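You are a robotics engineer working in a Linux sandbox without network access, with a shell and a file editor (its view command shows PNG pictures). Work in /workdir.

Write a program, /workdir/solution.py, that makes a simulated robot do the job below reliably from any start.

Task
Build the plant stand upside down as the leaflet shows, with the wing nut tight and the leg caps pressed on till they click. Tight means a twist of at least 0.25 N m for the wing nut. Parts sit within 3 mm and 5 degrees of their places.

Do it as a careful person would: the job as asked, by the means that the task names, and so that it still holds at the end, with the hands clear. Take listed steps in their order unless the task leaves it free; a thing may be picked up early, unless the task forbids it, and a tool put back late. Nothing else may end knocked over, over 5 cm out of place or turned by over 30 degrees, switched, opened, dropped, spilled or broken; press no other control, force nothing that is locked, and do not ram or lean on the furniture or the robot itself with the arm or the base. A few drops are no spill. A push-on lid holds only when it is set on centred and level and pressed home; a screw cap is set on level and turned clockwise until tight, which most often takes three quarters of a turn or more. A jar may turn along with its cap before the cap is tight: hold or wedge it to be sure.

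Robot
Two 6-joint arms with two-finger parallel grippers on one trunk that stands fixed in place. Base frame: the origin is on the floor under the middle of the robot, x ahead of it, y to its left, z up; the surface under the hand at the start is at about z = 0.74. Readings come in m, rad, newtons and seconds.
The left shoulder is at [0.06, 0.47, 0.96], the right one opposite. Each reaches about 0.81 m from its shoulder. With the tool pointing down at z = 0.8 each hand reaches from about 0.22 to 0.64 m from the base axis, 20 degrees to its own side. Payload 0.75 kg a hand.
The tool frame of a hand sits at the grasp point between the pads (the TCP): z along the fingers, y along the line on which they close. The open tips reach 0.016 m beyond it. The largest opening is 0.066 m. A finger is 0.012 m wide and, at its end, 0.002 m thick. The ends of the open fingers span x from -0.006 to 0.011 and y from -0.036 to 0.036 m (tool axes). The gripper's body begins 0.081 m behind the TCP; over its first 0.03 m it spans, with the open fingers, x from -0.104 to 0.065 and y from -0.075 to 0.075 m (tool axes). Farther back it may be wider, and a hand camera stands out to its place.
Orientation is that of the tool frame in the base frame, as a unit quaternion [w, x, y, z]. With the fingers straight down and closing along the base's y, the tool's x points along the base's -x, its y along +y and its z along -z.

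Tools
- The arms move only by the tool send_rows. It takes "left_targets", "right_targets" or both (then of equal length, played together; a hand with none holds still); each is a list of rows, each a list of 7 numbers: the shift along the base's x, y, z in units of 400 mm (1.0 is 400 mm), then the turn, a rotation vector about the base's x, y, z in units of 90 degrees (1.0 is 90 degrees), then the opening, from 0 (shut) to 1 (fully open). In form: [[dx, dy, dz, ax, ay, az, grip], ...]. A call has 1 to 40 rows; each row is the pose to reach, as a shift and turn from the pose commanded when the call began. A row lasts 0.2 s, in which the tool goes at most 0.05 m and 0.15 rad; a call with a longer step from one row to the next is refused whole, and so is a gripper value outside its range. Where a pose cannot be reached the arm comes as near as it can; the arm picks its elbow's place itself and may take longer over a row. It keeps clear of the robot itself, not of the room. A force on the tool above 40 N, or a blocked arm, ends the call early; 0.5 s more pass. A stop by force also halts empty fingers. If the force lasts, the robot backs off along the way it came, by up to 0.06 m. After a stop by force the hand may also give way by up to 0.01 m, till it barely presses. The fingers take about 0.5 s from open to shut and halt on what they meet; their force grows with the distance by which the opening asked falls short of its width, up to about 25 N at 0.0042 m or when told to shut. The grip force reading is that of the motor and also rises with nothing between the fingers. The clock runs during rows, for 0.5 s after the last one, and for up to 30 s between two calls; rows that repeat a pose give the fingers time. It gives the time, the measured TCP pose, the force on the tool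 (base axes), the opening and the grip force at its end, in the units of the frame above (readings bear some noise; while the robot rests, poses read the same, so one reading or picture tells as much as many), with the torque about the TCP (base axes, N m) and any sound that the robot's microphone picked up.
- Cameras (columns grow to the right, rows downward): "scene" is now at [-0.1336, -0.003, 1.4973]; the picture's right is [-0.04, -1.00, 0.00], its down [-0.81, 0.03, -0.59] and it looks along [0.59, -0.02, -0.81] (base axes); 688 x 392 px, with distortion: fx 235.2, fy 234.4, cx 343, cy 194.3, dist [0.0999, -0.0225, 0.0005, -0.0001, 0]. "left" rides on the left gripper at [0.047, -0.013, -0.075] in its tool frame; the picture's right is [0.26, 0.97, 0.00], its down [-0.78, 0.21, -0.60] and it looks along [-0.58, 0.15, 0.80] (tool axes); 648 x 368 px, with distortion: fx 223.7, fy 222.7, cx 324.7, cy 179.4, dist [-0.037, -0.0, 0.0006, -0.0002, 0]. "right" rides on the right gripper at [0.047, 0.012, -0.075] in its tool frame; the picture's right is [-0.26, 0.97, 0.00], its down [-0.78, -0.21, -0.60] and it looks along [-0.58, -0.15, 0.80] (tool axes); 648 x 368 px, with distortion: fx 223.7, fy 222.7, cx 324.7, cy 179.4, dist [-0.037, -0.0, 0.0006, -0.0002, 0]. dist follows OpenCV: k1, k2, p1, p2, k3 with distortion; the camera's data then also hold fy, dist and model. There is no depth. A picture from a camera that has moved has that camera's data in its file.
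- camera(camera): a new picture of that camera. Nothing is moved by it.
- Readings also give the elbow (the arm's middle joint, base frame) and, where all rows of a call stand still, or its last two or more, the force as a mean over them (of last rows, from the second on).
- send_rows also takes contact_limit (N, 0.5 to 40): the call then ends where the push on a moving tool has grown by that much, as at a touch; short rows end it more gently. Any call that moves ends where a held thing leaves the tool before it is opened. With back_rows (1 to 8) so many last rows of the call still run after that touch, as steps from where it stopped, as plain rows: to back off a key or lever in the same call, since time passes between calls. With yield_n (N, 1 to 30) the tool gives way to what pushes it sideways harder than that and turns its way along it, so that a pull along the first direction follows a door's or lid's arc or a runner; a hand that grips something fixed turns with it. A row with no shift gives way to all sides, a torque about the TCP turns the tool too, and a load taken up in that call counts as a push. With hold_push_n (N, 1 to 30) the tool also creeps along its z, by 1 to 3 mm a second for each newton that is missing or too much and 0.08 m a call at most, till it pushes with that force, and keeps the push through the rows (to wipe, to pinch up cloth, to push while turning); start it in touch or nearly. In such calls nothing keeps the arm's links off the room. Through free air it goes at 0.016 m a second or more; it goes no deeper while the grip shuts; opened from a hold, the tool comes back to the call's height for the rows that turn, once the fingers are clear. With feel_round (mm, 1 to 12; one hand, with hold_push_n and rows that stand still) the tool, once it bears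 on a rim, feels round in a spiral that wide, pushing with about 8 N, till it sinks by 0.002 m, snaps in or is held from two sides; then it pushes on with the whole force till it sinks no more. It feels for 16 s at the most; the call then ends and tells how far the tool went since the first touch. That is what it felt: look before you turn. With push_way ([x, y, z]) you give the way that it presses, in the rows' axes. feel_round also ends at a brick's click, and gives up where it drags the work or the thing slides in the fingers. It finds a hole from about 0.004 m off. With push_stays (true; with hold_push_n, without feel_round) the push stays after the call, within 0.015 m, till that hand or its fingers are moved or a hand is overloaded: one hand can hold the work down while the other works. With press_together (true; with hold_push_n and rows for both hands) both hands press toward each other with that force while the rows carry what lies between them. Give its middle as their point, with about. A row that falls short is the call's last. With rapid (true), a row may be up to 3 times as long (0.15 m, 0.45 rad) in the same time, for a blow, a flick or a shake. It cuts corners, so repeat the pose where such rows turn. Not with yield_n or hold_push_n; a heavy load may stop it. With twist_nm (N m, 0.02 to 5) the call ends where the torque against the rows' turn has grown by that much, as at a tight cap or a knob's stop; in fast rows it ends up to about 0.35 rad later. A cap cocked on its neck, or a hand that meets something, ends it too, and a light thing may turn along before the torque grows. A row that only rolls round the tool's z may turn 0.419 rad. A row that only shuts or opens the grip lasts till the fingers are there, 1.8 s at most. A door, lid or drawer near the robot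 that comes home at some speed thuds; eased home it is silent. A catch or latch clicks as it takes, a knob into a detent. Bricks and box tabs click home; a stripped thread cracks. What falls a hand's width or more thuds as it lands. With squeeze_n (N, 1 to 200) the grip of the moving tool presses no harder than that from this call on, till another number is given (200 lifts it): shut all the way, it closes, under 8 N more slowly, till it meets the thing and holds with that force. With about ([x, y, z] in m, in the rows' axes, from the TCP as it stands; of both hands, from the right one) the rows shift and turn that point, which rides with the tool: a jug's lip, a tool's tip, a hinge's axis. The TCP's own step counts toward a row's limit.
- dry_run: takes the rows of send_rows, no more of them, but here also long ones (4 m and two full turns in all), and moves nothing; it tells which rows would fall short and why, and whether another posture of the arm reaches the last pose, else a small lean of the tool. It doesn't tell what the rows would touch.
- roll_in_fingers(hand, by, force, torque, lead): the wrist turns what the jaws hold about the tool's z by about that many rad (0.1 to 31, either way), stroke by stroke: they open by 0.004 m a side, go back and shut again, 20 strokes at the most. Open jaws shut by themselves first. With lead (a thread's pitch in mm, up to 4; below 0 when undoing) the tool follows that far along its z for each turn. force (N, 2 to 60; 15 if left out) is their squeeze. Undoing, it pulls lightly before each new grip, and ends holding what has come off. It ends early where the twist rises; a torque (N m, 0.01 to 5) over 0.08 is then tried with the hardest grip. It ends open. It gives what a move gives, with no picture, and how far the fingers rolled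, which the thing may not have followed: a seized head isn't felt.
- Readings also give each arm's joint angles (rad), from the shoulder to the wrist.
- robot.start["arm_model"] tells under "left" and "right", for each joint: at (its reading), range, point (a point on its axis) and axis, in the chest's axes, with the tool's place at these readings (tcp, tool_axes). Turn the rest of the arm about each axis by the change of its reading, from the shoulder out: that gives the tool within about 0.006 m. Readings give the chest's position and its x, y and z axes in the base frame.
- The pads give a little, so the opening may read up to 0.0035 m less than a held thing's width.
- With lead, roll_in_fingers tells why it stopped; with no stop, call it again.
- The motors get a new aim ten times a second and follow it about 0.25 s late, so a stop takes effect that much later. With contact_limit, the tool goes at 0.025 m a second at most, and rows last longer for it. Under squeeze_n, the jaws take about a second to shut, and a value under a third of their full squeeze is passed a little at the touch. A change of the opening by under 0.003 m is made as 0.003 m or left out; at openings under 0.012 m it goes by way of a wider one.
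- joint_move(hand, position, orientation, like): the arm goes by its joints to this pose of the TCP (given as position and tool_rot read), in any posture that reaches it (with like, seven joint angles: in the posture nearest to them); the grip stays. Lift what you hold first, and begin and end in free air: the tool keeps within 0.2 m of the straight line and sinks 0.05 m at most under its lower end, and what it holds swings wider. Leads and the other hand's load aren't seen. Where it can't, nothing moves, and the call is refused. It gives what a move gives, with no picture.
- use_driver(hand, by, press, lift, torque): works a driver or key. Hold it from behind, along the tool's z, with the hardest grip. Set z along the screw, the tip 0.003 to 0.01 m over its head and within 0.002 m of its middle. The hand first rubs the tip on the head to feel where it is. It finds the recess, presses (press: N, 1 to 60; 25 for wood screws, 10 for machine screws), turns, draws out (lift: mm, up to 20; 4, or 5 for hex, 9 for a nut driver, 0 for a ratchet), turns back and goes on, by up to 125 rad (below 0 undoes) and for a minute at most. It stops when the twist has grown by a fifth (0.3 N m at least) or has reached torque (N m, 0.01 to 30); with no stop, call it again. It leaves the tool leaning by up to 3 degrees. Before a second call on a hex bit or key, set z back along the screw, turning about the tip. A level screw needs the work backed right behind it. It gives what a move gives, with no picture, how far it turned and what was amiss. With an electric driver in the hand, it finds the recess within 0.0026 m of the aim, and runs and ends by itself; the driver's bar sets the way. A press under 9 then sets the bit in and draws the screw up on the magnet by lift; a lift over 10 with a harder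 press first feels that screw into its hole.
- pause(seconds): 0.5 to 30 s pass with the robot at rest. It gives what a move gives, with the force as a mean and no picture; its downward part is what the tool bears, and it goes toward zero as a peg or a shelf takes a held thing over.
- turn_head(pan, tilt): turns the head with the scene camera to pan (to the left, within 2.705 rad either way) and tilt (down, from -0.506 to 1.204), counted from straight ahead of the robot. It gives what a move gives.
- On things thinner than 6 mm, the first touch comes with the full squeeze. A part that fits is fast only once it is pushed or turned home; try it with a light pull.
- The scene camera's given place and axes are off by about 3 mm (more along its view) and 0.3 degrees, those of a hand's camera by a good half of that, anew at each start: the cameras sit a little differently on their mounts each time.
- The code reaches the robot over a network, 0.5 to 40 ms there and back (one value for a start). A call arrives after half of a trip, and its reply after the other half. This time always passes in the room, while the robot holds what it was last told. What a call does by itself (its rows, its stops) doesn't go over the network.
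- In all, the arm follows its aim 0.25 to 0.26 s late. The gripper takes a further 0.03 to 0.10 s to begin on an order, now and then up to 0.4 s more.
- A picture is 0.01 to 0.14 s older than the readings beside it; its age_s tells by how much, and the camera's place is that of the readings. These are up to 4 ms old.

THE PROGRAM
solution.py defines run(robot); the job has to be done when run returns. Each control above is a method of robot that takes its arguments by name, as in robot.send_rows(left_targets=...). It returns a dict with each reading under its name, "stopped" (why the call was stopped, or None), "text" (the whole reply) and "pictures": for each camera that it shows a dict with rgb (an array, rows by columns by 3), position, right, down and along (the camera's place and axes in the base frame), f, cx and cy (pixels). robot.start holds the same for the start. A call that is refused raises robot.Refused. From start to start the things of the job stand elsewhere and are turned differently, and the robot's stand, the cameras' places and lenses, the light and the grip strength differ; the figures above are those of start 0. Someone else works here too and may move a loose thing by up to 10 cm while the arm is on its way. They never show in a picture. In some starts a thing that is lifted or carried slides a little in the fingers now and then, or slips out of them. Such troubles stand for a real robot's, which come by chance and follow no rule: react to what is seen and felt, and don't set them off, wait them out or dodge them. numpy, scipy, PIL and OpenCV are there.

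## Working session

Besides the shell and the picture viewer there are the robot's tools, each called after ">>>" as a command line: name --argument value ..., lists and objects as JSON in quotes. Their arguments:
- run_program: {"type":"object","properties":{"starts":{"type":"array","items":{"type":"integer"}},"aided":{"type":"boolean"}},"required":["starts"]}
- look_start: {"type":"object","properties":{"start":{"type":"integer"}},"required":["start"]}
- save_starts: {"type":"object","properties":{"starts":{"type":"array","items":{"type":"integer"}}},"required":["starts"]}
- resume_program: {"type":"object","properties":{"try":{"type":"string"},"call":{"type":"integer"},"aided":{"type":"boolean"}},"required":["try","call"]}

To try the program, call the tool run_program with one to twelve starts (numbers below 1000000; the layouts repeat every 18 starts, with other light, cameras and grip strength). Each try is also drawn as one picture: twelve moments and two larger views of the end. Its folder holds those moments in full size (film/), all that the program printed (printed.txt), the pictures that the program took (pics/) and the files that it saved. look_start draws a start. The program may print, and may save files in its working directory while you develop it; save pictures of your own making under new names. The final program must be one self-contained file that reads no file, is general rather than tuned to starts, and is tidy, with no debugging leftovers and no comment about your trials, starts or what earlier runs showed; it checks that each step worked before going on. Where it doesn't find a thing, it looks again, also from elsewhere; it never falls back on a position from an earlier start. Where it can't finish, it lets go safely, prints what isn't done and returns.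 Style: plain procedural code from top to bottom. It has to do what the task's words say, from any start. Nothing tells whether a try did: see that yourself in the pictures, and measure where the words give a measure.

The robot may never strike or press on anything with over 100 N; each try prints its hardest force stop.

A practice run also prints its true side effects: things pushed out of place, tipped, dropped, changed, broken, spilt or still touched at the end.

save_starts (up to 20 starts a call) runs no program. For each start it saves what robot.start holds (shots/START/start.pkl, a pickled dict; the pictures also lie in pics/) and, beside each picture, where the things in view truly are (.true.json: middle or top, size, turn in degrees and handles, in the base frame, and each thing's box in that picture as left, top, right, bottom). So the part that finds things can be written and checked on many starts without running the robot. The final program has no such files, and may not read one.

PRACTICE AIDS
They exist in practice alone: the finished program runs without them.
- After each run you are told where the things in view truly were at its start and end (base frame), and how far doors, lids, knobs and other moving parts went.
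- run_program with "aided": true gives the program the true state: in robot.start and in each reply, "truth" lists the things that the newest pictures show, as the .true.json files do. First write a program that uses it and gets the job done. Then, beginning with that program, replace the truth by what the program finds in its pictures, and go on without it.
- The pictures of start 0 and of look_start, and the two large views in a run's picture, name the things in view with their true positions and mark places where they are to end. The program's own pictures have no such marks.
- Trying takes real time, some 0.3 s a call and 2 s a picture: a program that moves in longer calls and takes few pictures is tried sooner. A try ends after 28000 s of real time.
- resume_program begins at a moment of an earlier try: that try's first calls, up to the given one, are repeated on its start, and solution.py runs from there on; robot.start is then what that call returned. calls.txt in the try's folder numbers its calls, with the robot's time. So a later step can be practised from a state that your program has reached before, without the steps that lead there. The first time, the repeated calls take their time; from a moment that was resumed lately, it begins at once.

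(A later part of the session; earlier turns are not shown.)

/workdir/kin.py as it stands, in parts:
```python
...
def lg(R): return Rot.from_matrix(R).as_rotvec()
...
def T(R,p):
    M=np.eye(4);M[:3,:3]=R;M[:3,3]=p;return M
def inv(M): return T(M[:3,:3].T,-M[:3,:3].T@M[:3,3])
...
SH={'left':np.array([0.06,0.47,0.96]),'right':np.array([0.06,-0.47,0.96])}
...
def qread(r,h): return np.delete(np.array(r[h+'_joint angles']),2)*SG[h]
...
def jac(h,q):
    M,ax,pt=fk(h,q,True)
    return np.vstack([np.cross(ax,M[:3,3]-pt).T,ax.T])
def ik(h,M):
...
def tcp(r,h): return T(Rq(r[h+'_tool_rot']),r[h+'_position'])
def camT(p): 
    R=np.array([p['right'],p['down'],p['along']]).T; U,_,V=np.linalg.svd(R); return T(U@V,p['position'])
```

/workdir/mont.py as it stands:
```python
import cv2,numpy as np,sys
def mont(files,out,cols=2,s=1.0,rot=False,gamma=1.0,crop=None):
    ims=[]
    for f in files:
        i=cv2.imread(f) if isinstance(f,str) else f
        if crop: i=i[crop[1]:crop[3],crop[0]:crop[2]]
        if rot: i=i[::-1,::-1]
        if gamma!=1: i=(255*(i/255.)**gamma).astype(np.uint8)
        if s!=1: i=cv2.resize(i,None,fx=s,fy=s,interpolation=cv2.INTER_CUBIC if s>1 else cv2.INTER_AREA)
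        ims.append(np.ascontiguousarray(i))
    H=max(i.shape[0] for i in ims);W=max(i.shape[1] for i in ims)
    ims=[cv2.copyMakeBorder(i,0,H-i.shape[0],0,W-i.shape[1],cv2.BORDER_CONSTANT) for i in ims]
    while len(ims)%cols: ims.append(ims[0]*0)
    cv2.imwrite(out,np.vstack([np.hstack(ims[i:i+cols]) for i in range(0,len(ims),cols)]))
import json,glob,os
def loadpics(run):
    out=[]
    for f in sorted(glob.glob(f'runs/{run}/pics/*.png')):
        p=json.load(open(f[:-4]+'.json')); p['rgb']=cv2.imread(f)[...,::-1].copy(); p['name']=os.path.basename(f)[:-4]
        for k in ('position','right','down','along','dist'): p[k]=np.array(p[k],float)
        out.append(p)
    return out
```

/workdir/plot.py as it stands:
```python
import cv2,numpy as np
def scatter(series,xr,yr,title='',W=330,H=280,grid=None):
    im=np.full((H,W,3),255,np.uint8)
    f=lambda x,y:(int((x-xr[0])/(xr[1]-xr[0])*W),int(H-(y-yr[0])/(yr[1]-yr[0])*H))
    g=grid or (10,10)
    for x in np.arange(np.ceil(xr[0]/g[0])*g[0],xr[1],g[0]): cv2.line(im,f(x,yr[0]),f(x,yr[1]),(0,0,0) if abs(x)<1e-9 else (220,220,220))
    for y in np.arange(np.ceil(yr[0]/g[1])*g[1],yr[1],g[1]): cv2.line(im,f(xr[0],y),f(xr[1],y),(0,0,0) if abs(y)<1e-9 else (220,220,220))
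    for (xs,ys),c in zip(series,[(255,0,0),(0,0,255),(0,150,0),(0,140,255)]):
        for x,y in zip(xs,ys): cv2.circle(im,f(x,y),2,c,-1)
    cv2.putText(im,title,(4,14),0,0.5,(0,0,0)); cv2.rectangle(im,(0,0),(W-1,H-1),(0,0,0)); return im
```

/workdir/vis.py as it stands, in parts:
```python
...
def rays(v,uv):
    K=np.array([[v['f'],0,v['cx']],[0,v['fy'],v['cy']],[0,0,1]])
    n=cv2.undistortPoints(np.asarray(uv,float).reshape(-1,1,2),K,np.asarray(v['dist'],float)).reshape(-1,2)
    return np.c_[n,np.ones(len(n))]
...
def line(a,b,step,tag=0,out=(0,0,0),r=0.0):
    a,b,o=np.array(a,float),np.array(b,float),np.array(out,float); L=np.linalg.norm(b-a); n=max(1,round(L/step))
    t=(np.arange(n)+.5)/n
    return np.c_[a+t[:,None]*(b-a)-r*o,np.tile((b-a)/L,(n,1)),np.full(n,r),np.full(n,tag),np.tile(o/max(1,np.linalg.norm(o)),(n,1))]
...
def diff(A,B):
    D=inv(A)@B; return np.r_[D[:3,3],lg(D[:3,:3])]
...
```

```bash
cd /workdir; cat > t7.py <<'EOF'
from kin import *
from plot import *
from mont import *
ims=[[] for j in range(6)]
for run in ('008_start8','008_start13'):
    L=pickle.load(open(f'runs/{run}/log.pkl','rb'))
    for h in SH:
        W=[l for l in L if l['kind']=='move' and l.get('name')=='walk' and l['h']==h]
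        c=np.array([ik(h,l['M']) for l in W])*1000; q=np.array([ik(h,tcp(l['r'],h)) for l in W])*1000
        for j in range(6): ims[j].append((c[1:,j]-q[:-1,j],q[1:,j]-q[:-1,j]))
mont([scatter(s,(-50,50),(-30,30),f'j{j}',560,400) for j,s in enumerate(ims)],'v/a.png',3)
P=[l['pic']['rgb'][::-1,::-1,::-1] for l in L if l.get('name')=='other']
mont(P,'v/b.png',2,1.2,gamma=0.5)
EOF
python3 t7.py
```

```text
(no output)
```

View /workdir/v/a.png

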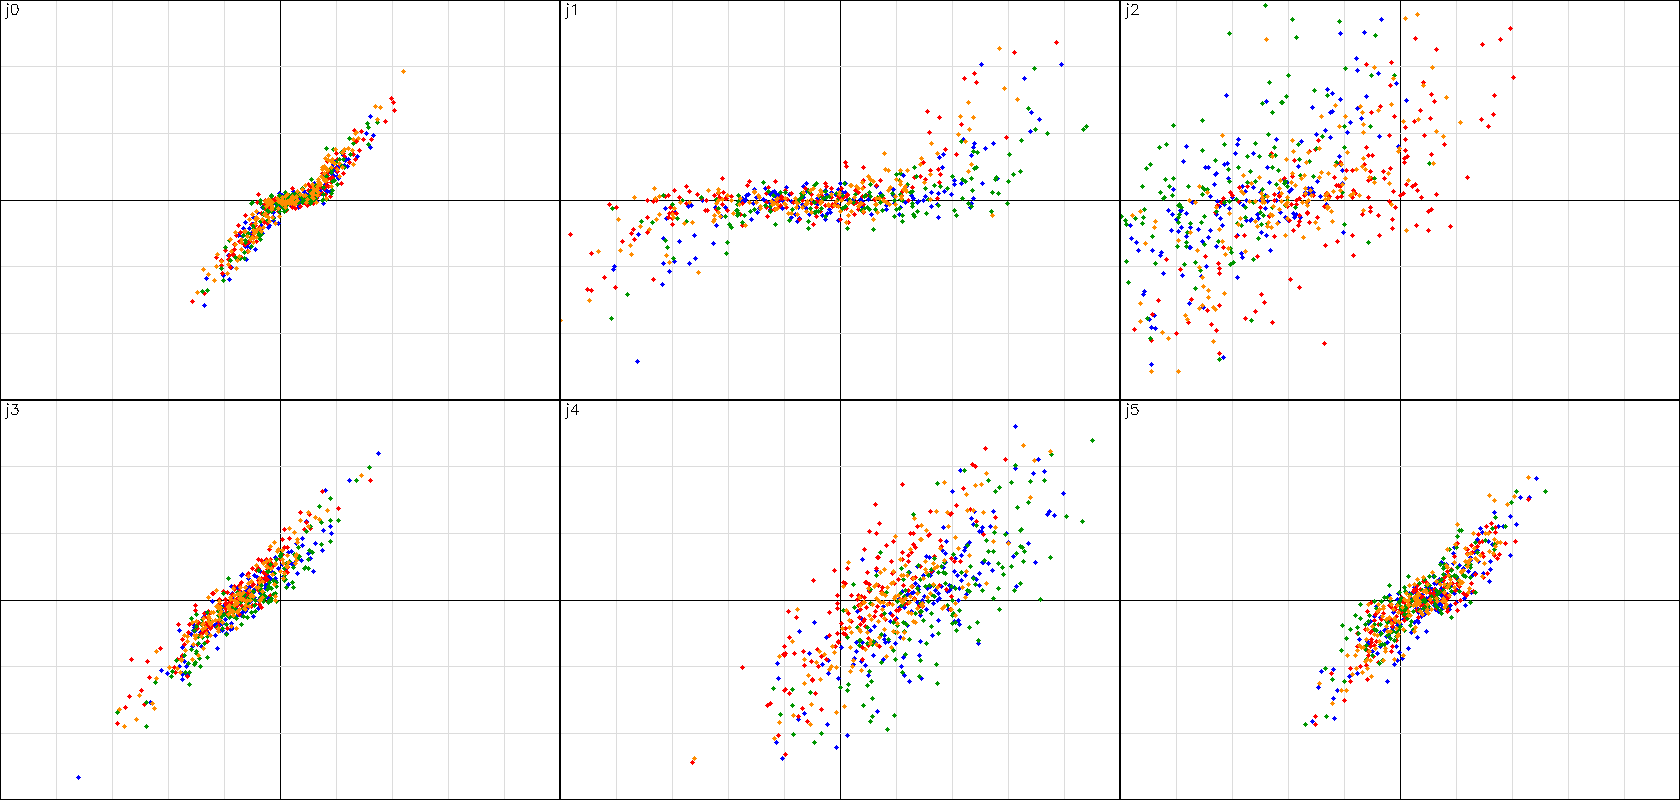

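View /workdir/v/b.png

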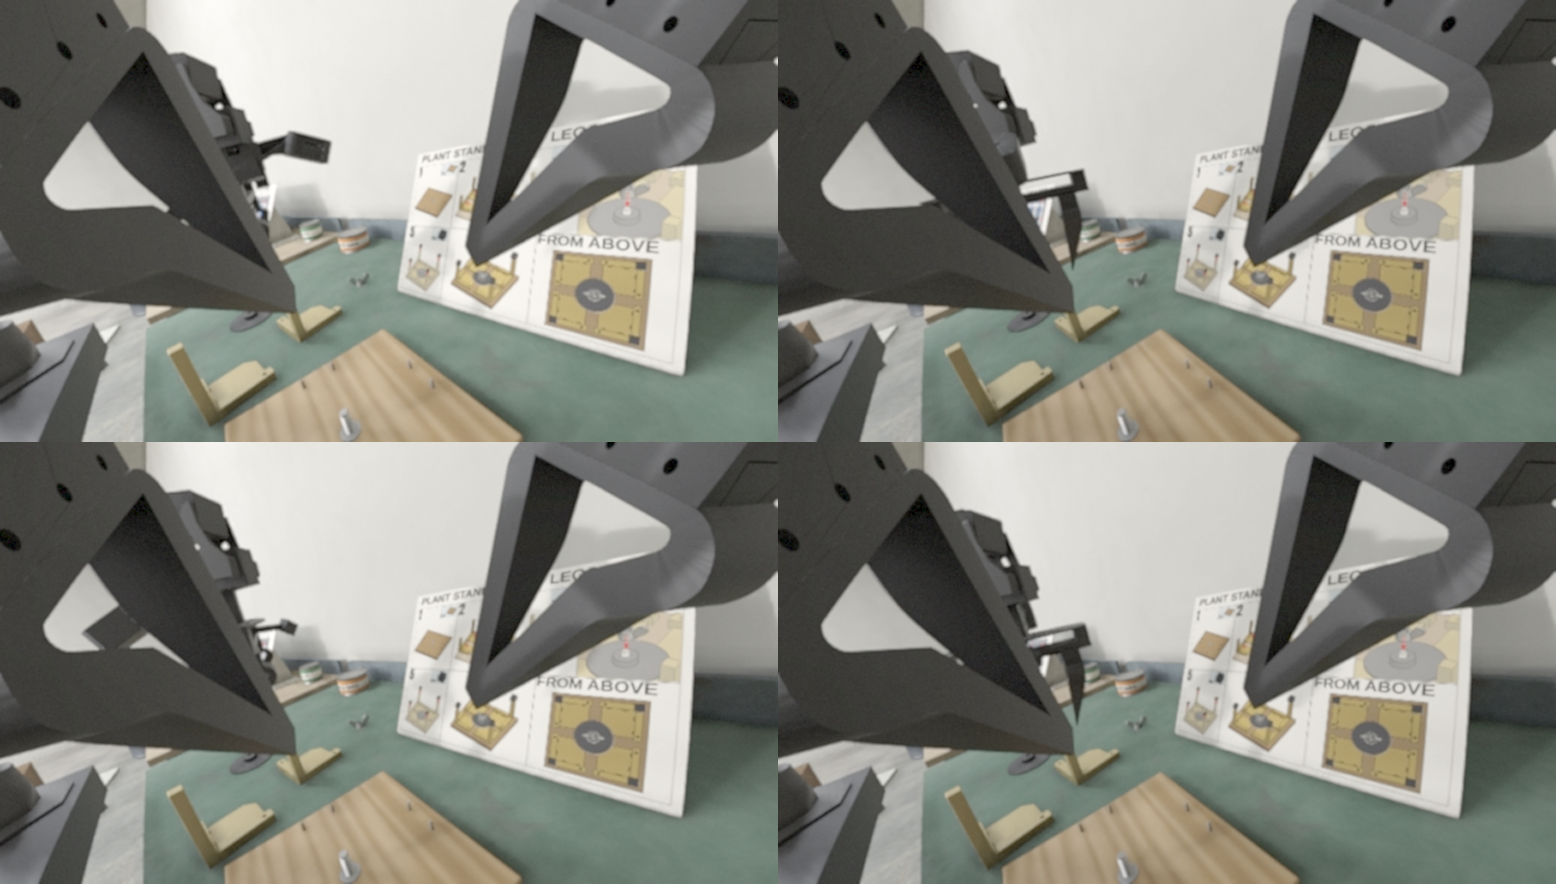

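```bash
cd /workdir; cat > t7.py <<'EOF'
from kin import *
from plot import *
from mont import *
np.set_printoptions(precision=2,suppress=True,linewidth=200)
ims=[[] for j in range(6)]
for run in ('008_start8','008_start13'):
    L=pickle.load(open(f'runs/{run}/log.pkl','rb'))
    for h in SH:
        W=[l for l in L if l['kind']=='move' and l.get('name')=='walk' and l['h']==h]
        c=np.array([ik(h,l['M']) for l in W])*1000; q=np.array([qread(l['r'],h) for l in W])*1000
        q2=np.array([ik(h,tcp(l['r'],h)) for l in W])*1000
        el=np.array([l['r'][h+'_elbow'] for l in W])-SH[h]; qe=np.c_[np.arctan2(el[:,1],el[:,0]),np.arctan2(np.hypot(el[:,0],el[:,1]),el[:,2])-A1]*1000
        print(q.mean(0)/1000,'ik-joint',(q2-q).mean(0),(q2-q).std(0),'elbow-joint',(qe-q[:,:2]).mean(0),(qe-q[:,:2]).std(0))
        tau=np.array([jac(h,qq/1000).T@np.r_[l['r'][h+'_ft_force'],l['r'][h+'_wrist_torque']] for l,qq in zip(W,q)])
        print('  K',[round(float(np.polyfit((q-c)[:,j]/1000,tau[:,j],1)[0]),1) for j in range(6)],'corr',[round(float(np.corrcoef((q-c)[:,j],tau[:,j])[0,1]),2) for j in range(6)])
        # cross coupling
        A=np.c_[c,np.ones(len(c))]
        print(np.linalg.lstsq(A,q,rcond=None)[0][:6].T[[1,2,4]])
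        for j in range(6): ims[j].append((c[1:,j]-q[:-1,j],q[1:,j]-q[:-1,j]))
mont([scatter(s,(-50,50),(-30,30),f'j{j}',400,260) for j,s in enumerate(ims)],'v/a.png',3)
EOF
python3 t7.py
```

```text
[-0.89  0.91  0.8  -0.01  1.46 -1.24] ik-joint [-0.17 -0.1   0.31  0.89 -0.53 -1.07] [0.62 1.24 2.13 0.91 1.62 1.1 ] elbow-joint [-0.12 -0.2 ] [1.07 1.21]
  K [31.3, 5.8, 4.1, 10.7, 85.0, 1.2] corr [0.27, 0.09, 0.03, 0.25, 0.45, 0.17]
[[ 0.04  0.75 -0.13 -0.14  0.01 -0.07]
 [-0.01  0.01  1.1  -0.18 -0.04 -0.15]
 [-0.1  -0.01 -0.08  0.08  0.97  0.09]]
[0.66 0.86 0.85 0.   1.47 0.31] ik-joint [ 0.17 -0.34  0.79 -0.29 -1.21  0.83] [0.68 1.15 1.92 0.93 1.65 0.95] elbow-joint [ 0.39 -0.05] [1.3  1.35]
  K [32.9, -1.3, 34.8, 8.8, 7.2, 2.2] corr [0.31, -0.02, 0.26, 0.19, 0.04, 0.34]
[[ 0.24  0.78 -0.19  0.03  0.11  0.27]
 [ 0.07  0.03  1.06  0.03 -0.12 -0.04]
 [-0.02 -0.01 -0.06 -0.02  1.03  0.01]]
[-0.89  0.9   0.8  -0.01  1.46 -1.24] ik-joint [-0.19 -0.24  0.77  0.69 -0.83 -1.11] [0.76 1.29 2.25 0.95 1.88 1.07] elbow-joint [0.02 0.23] [1.23 1.19]
  K [16.6, 8.0, 14.1, 6.1, 39.1, 1.1] corr [0.15, 0.15, 0.12, 0.15, 0.25, 0.16]
[[ 0.01  0.58 -0.12 -0.09  0.03 -0.08]
 [-0.21  0.27  1.09 -0.18 -0.16 -0.06]
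 [ 0.04 -0.15 -0.07  0.1   1.03  0.07]]
[ 0.67  0.86  0.86 -0.    1.47  0.31] ik-joint [ 0.1  -0.61  0.99 -0.24 -1.3   0.89] [0.68 1.1  1.85 0.98 1.65 0.98] elbow-joint [0.12 0.17] [1.36 1.16]
  K [29.0, 8.4, 48.4, 9.7, 15.4, 0.7] corr [0.24, 0.14, 0.32, 0.2, 0.08, 0.1]
[[ 0.2   0.82 -0.07  0.03  0.14  0.14]
 [ 0.02  0.05  0.84 -0.04 -0.11  0.05]
 [ 0.02 -0.04  0.03  0.03  1.02 -0.01]]
```

View /workdir/v/a.png

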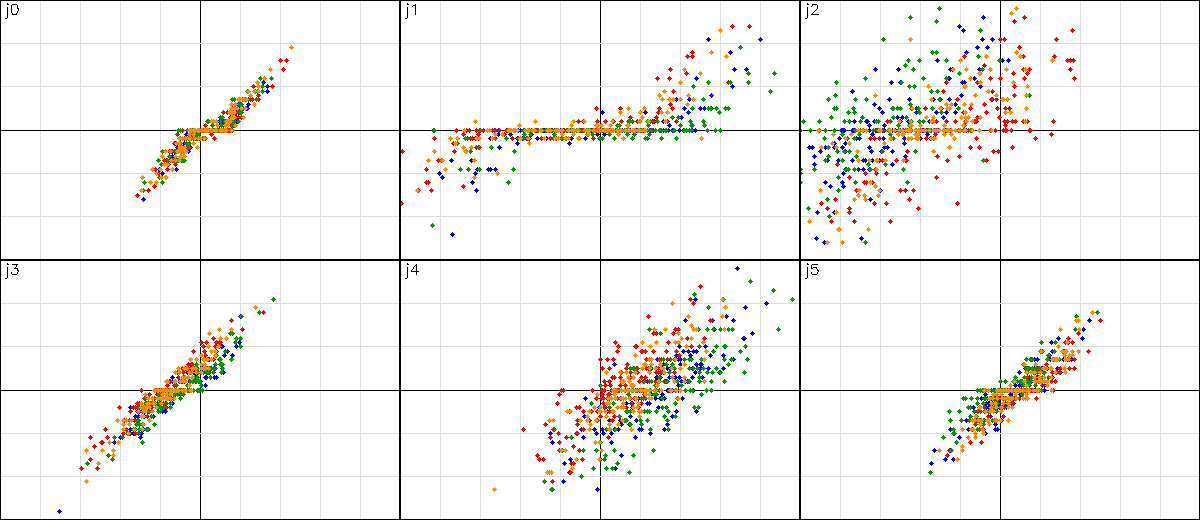

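```bash
cd /workdir; cat > t8.py <<'EOF'
from kin import *
from plot import *
from mont import *
np.set_printoptions(precision=0,suppress=True,linewidth=200)
L=pickle.load(open(f'runs/008_start8/log.pkl','rb'))
h='right'
W=[l for l in L if l['kind']=='move' and l.get('name')=='walk' and l['h']==h]
c=np.array([ik(h,l['M']) for l in W])*1000; q=np.array([qread(l['r'],h) for l in W])*1000
m=c.mean(0); c-=m; q-=m
ims=[]
for j in (1,2,4):
    im=scatter([],(0,100),(-70,70),f'j{j} blue cmd red got',1500,300)
    for s,col in ((c,(255,0,0)),(q,(0,0,255))):
        pts=np.c_[np.arange(100)*15,150-s[:100,j]*300/140].astype(np.int32); cv2.polylines(im,[pts],False,col,1,cv2.LINE_AA)
        for p in pts: cv2.circle(im,tuple(map(int,p)),2,col,-1)
    ims.append(im)
mont(ims,'v/a.png',1)
EOF
python3 t8.py
```

```text
(no output)
```

View /workdir/v/a.png

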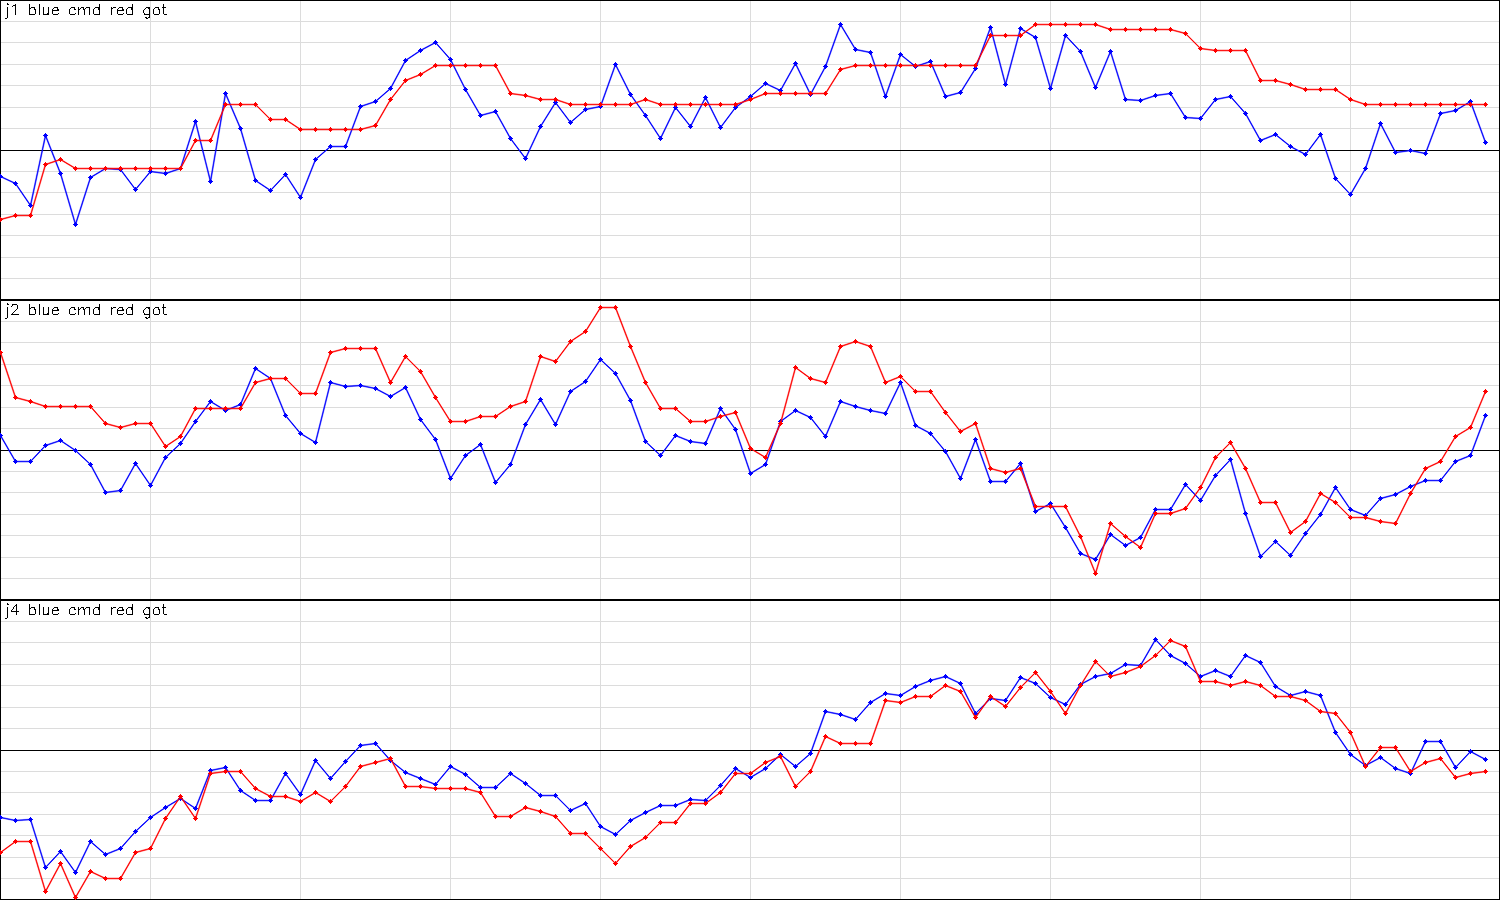

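```bash
cd /workdir; cat > t9.py <<'EOF'
from models import *
from mont import *
from scipy.optimize import least_squares,minimize
np.set_printoptions(precision=4,suppress=True,linewidth=200)
# mean mounts
Xs={h:[] for h in SH}; S=[pickle.load(open(f'shots/{s}/start.pkl','rb')) for s in range(18)]
for d in S:
    for h in SH: Xs[h].append(inv(tcp(d,h))@camT(d['pictures'][h]))
X={h:T(Rot.from_matrix([m[:3,:3] for m in Xs[h]]).mean().as_matrix(),np.mean([m[:3,3] for m in Xs[h]],0)) for h in SH}
for h in SH: print(h,X[h][:3,3],lg(X[h][:3,:3]),np.std([diff(X[h],m) for m in Xs[h]],0))
v=S[0]['pictures']['left']
def tri(a,b):
    r=rays(v,[a,b])@X['left'][:3,:3].T; o=np.array([X['left'][:3,3]]*2); r[0,1]*=-1;o[0,1]*=-1
    t=np.linalg.lstsq(np.c_[r[0],-r[1]],o[1]-o[0],rcond=None)[0]; return o[0]+t[0]*r[0],o[1]+t[1]*r[1]
print(tri((252.5,109.2),(403.3,146.7)),tri((253.3,126.7),(395,163.3)))
def fingers(ax=0.005,ay=0.0,az=0.012,bx=-0.005,by=0.0,bz=0.012,cx=0.013,cy=0.012,dx=-0.012,dy=0.0,op=0.0659):
    A=np.array([ax,ay,az]);B=np.array([bx,by,bz]);C=np.array([cx,cy,-0.015]);D=np.array([dx,dy,-0.02]);o=np.array([0,op/2,0])
    F=np.vstack([line(A+o,C+o,np.linalg.norm(A-C)/24,1),line(A+o,B+o,np.linalg.norm(A-B)/10,2),line(B+o,D+o,np.linalg.norm(B-D)/24,3)])
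    G=F.copy(); G[:,[1,4]]*=-1
    return dict(edges=np.vstack([F,G]),solids=[])
pickle.dump(X,open('X.pkl','wb'))
ims=[]
Q=loadpics('005_start5')[3:]
for i in (36,38,40,41,43,45):
    p=Q[i]; ims.append(p['rgb'][90:230,200:460,::-1])
mont(ims,'v/a.png',3,2.2,gamma=0.5)
EOF
python3 t9.py
```

```text
left [ 0.047  -0.0124 -0.0757] [-0.5436 -0.4175  1.2641] [0.001  0.0008 0.0005 0.0012 0.0011 0.0011]
right [ 0.047   0.0126 -0.0758] [-0.4472 -0.5823  1.7594] [0.0005 0.0005 0.0004 0.0013 0.0011 0.0011]
(array([0.0118, 0.0317, 0.0088]), array([0.0118, 0.0317, 0.0088])) (array([0.006 , 0.0302, 0.006 ]), array([0.0049, 0.0301, 0.0054]))
```

```bash
cd /workdir && ls && cat kin.py && cat exp_common.py
```

```text
X.pkl
d1.pkl
d2.pkl
e1.py
e2.py
e3.py
e4.py
e5.py
e6.py
exp_common.py
kin.py
models.py
mont.py
pics
plot.py
runs
shots
solution.py
start0
t1.py
t2.py
t3.py
t4.py
t5.py
t6.py
t6b.py
t7.py
t8.py
t9.py
v
vis.py
import numpy as np, pickle, time
from scipy.spatial.transform import Rotation as Rot
def Rq(q): return Rot.from_quat([q[1],q[2],q[3],q[0]]).as_matrix()
def rv(v): return Rot.from_rotvec(v).as_matrix()
def lg(R): return Rot.from_matrix(R).as_rotvec()
def Rx(a): c,s=np.cos(a),np.sin(a); return np.array([[1,0,0],[0,c,-s],[0,s,c]])
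def Ry(a): c,s=np.cos(a),np.sin(a); return np.array([[c,0,s],[0,1,0],[-s,0,c]])
def Rz(a): c,s=np.cos(a),np.sin(a); return np.array([[c,-s,0],[s,c,0],[0,0,1]])
def T(R,p):
    M=np.eye(4);M[:3,:3]=R;M[:3,3]=p;return M
def inv(M): return T(M[:3,:3].T,-M[:3,:3].T@M[:3,3])
def down(yaw, pitch=0):
    return Rz(np.radians(yaw))@Ry(-np.radians(pitch))@np.diag([-1.,1,-1])
L1=np.hypot(0.3,0.05955);A1=np.arctan2(0.05955,0.3);L2=0.3;L3=0.1997
SH={'left':np.array([0.06,0.47,0.96]),'right':np.array([0.06,-0.47,0.96])}
SG={'left':np.array([-1,1,1,-1,1,-1]),'right':np.array([1,1,1,1,1,1])}
def qread(r,h): return np.delete(np.array(r[h+'_joint angles']),2)*SG[h]
def fk(h,q,full=False):
    R0=Rz(q[0]); e=SH[h]+R0@Ry(q[1]+A1)@[0,0,L1]
    R2=R0@Ry(q[1]+q[2]); w=e+R2@[0,0,L2]
    R3=R2@Rz(q[3]); R4=R3@Ry(q[4]); R5=R4@Rz(q[5])
    M=T(R5,w+R5@[0,0,L3])
    if full:
        ax=np.array([[0,0,1],R0[:,1],R0[:,1],R2[:,2],R3[:,1],R4[:,2]]); pt=np.array([SH[h],SH[h],e,w,w,w])
        return M,ax,pt
    return M
def jac(h,q):
    M,ax,pt=fk(h,q,True)
    return np.vstack([np.cross(ax,M[:3,3]-pt).T,ax.T])
def ik(h,M):
    w=M[:3,3]-L3*M[:3,2]-SH[h]; d=np.linalg.norm(w)
    if d>L1+L2-1e-4: return None
    q0=np.arctan2(w[1],w[0]); a=np.arctan2(np.hypot(w[0],w[1]),w[2])
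    b=np.arccos((L1*L1+d*d-L2*L2)/(2*L1*d)); c=np.arccos((L2*L2+d*d-L1*L1)/(2*L2*d))
    q1=a-b-A1; q2=a+c-q1
    W=(Rz(q0)@Ry(q1+q2)).T@M[:3,:3]
    q4=np.arccos(np.clip(W[2,2],-1,1)); q3=np.arctan2(W[1,2],W[0,2]); q5=np.arctan2(W[2,1],-W[2,0])
    return np.array([q0,q1,q2,q3,q4,q5])
def tcp(r,h): return T(Rq(r[h+'_tool_rot']),r[h+'_position'])
def camT(p): 
    R=np.array([p['right'],p['down'],p['along']]).T; U,_,V=np.linalg.svd(R); return T(U@V,p['position'])
class X:
    def __init__(s,robot):
        s.robot=robot; s.cmd={h:[tcp(robot.start,h),1.0] for h in SH}; s.log=[]; s.last=robot.start
        s.truth=robot.start.get('truth')
    def ok(s,h,M):
        q=ik(h,M)
        return q is not None and q[1]<1.15 and q[2]>0.15 and q[4]<2.1 and abs(q[5])<2.95 and abs(q[3])<2
    def move(s,h,M,g=None,hold=0,step=0.04,**kw):
        M0,g0=s.cmd[h]; g=g0 if g is None else g
        q0=ik(h,M0);q1=ik(h,M)
        n=int(max(1,np.ceil(np.linalg.norm(M[:3,3]-M0[:3,3])/step),np.ceil(np.abs(q1-q0).sum()/0.13)))
        n=min(n,40-hold)
        while True:
            Ms=[fk(h,q0+(q1-q0)*k/n) for k in range(1,n+1)]
            P=[M0]+Ms
            if max(np.linalg.norm(a[:3,3]-b[:3,3]) for a,b in zip(P,Ms))<0.048 and max(np.linalg.norm(lg(a[:3,:3]@b[:3,:3].T)) for a,b in zip(P,Ms))<0.145: break
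            n+=1
        Ms+=[Ms[-1]]*hold
        while Ms:
            M0=s.cmd[h][0]; part,Ms=Ms[:20],Ms[20:]
            rows=[list((m[:3,3]-M0[:3,3])/0.4)+list(lg(m[:3,:3]@M0[:3,:3].T)/(np.pi/2))+[g] for m in part]
            r=s.robot.send_rows(**{h+'_targets':rows},**kw)
            s.cmd[h]=[part[-1],g]; s.last=r
            if r['stopped']: print('STOP',r['stopped'])
        s.log.append(dict(kind='move',h=h,M=M,r=r))
        return r
    def pic(s,h,name=''):
        r=s.robot.camera(camera=h)
        s.log.append(dict(kind='pic',h=h,name=name,r=s.last,pic=r['pictures'][h],truth=r.get('truth'),M=s.cmd[h][0] if h in SH else None))
        return r
    def save(s): pickle.dump(s.log,open('log.pkl','wb'))
```

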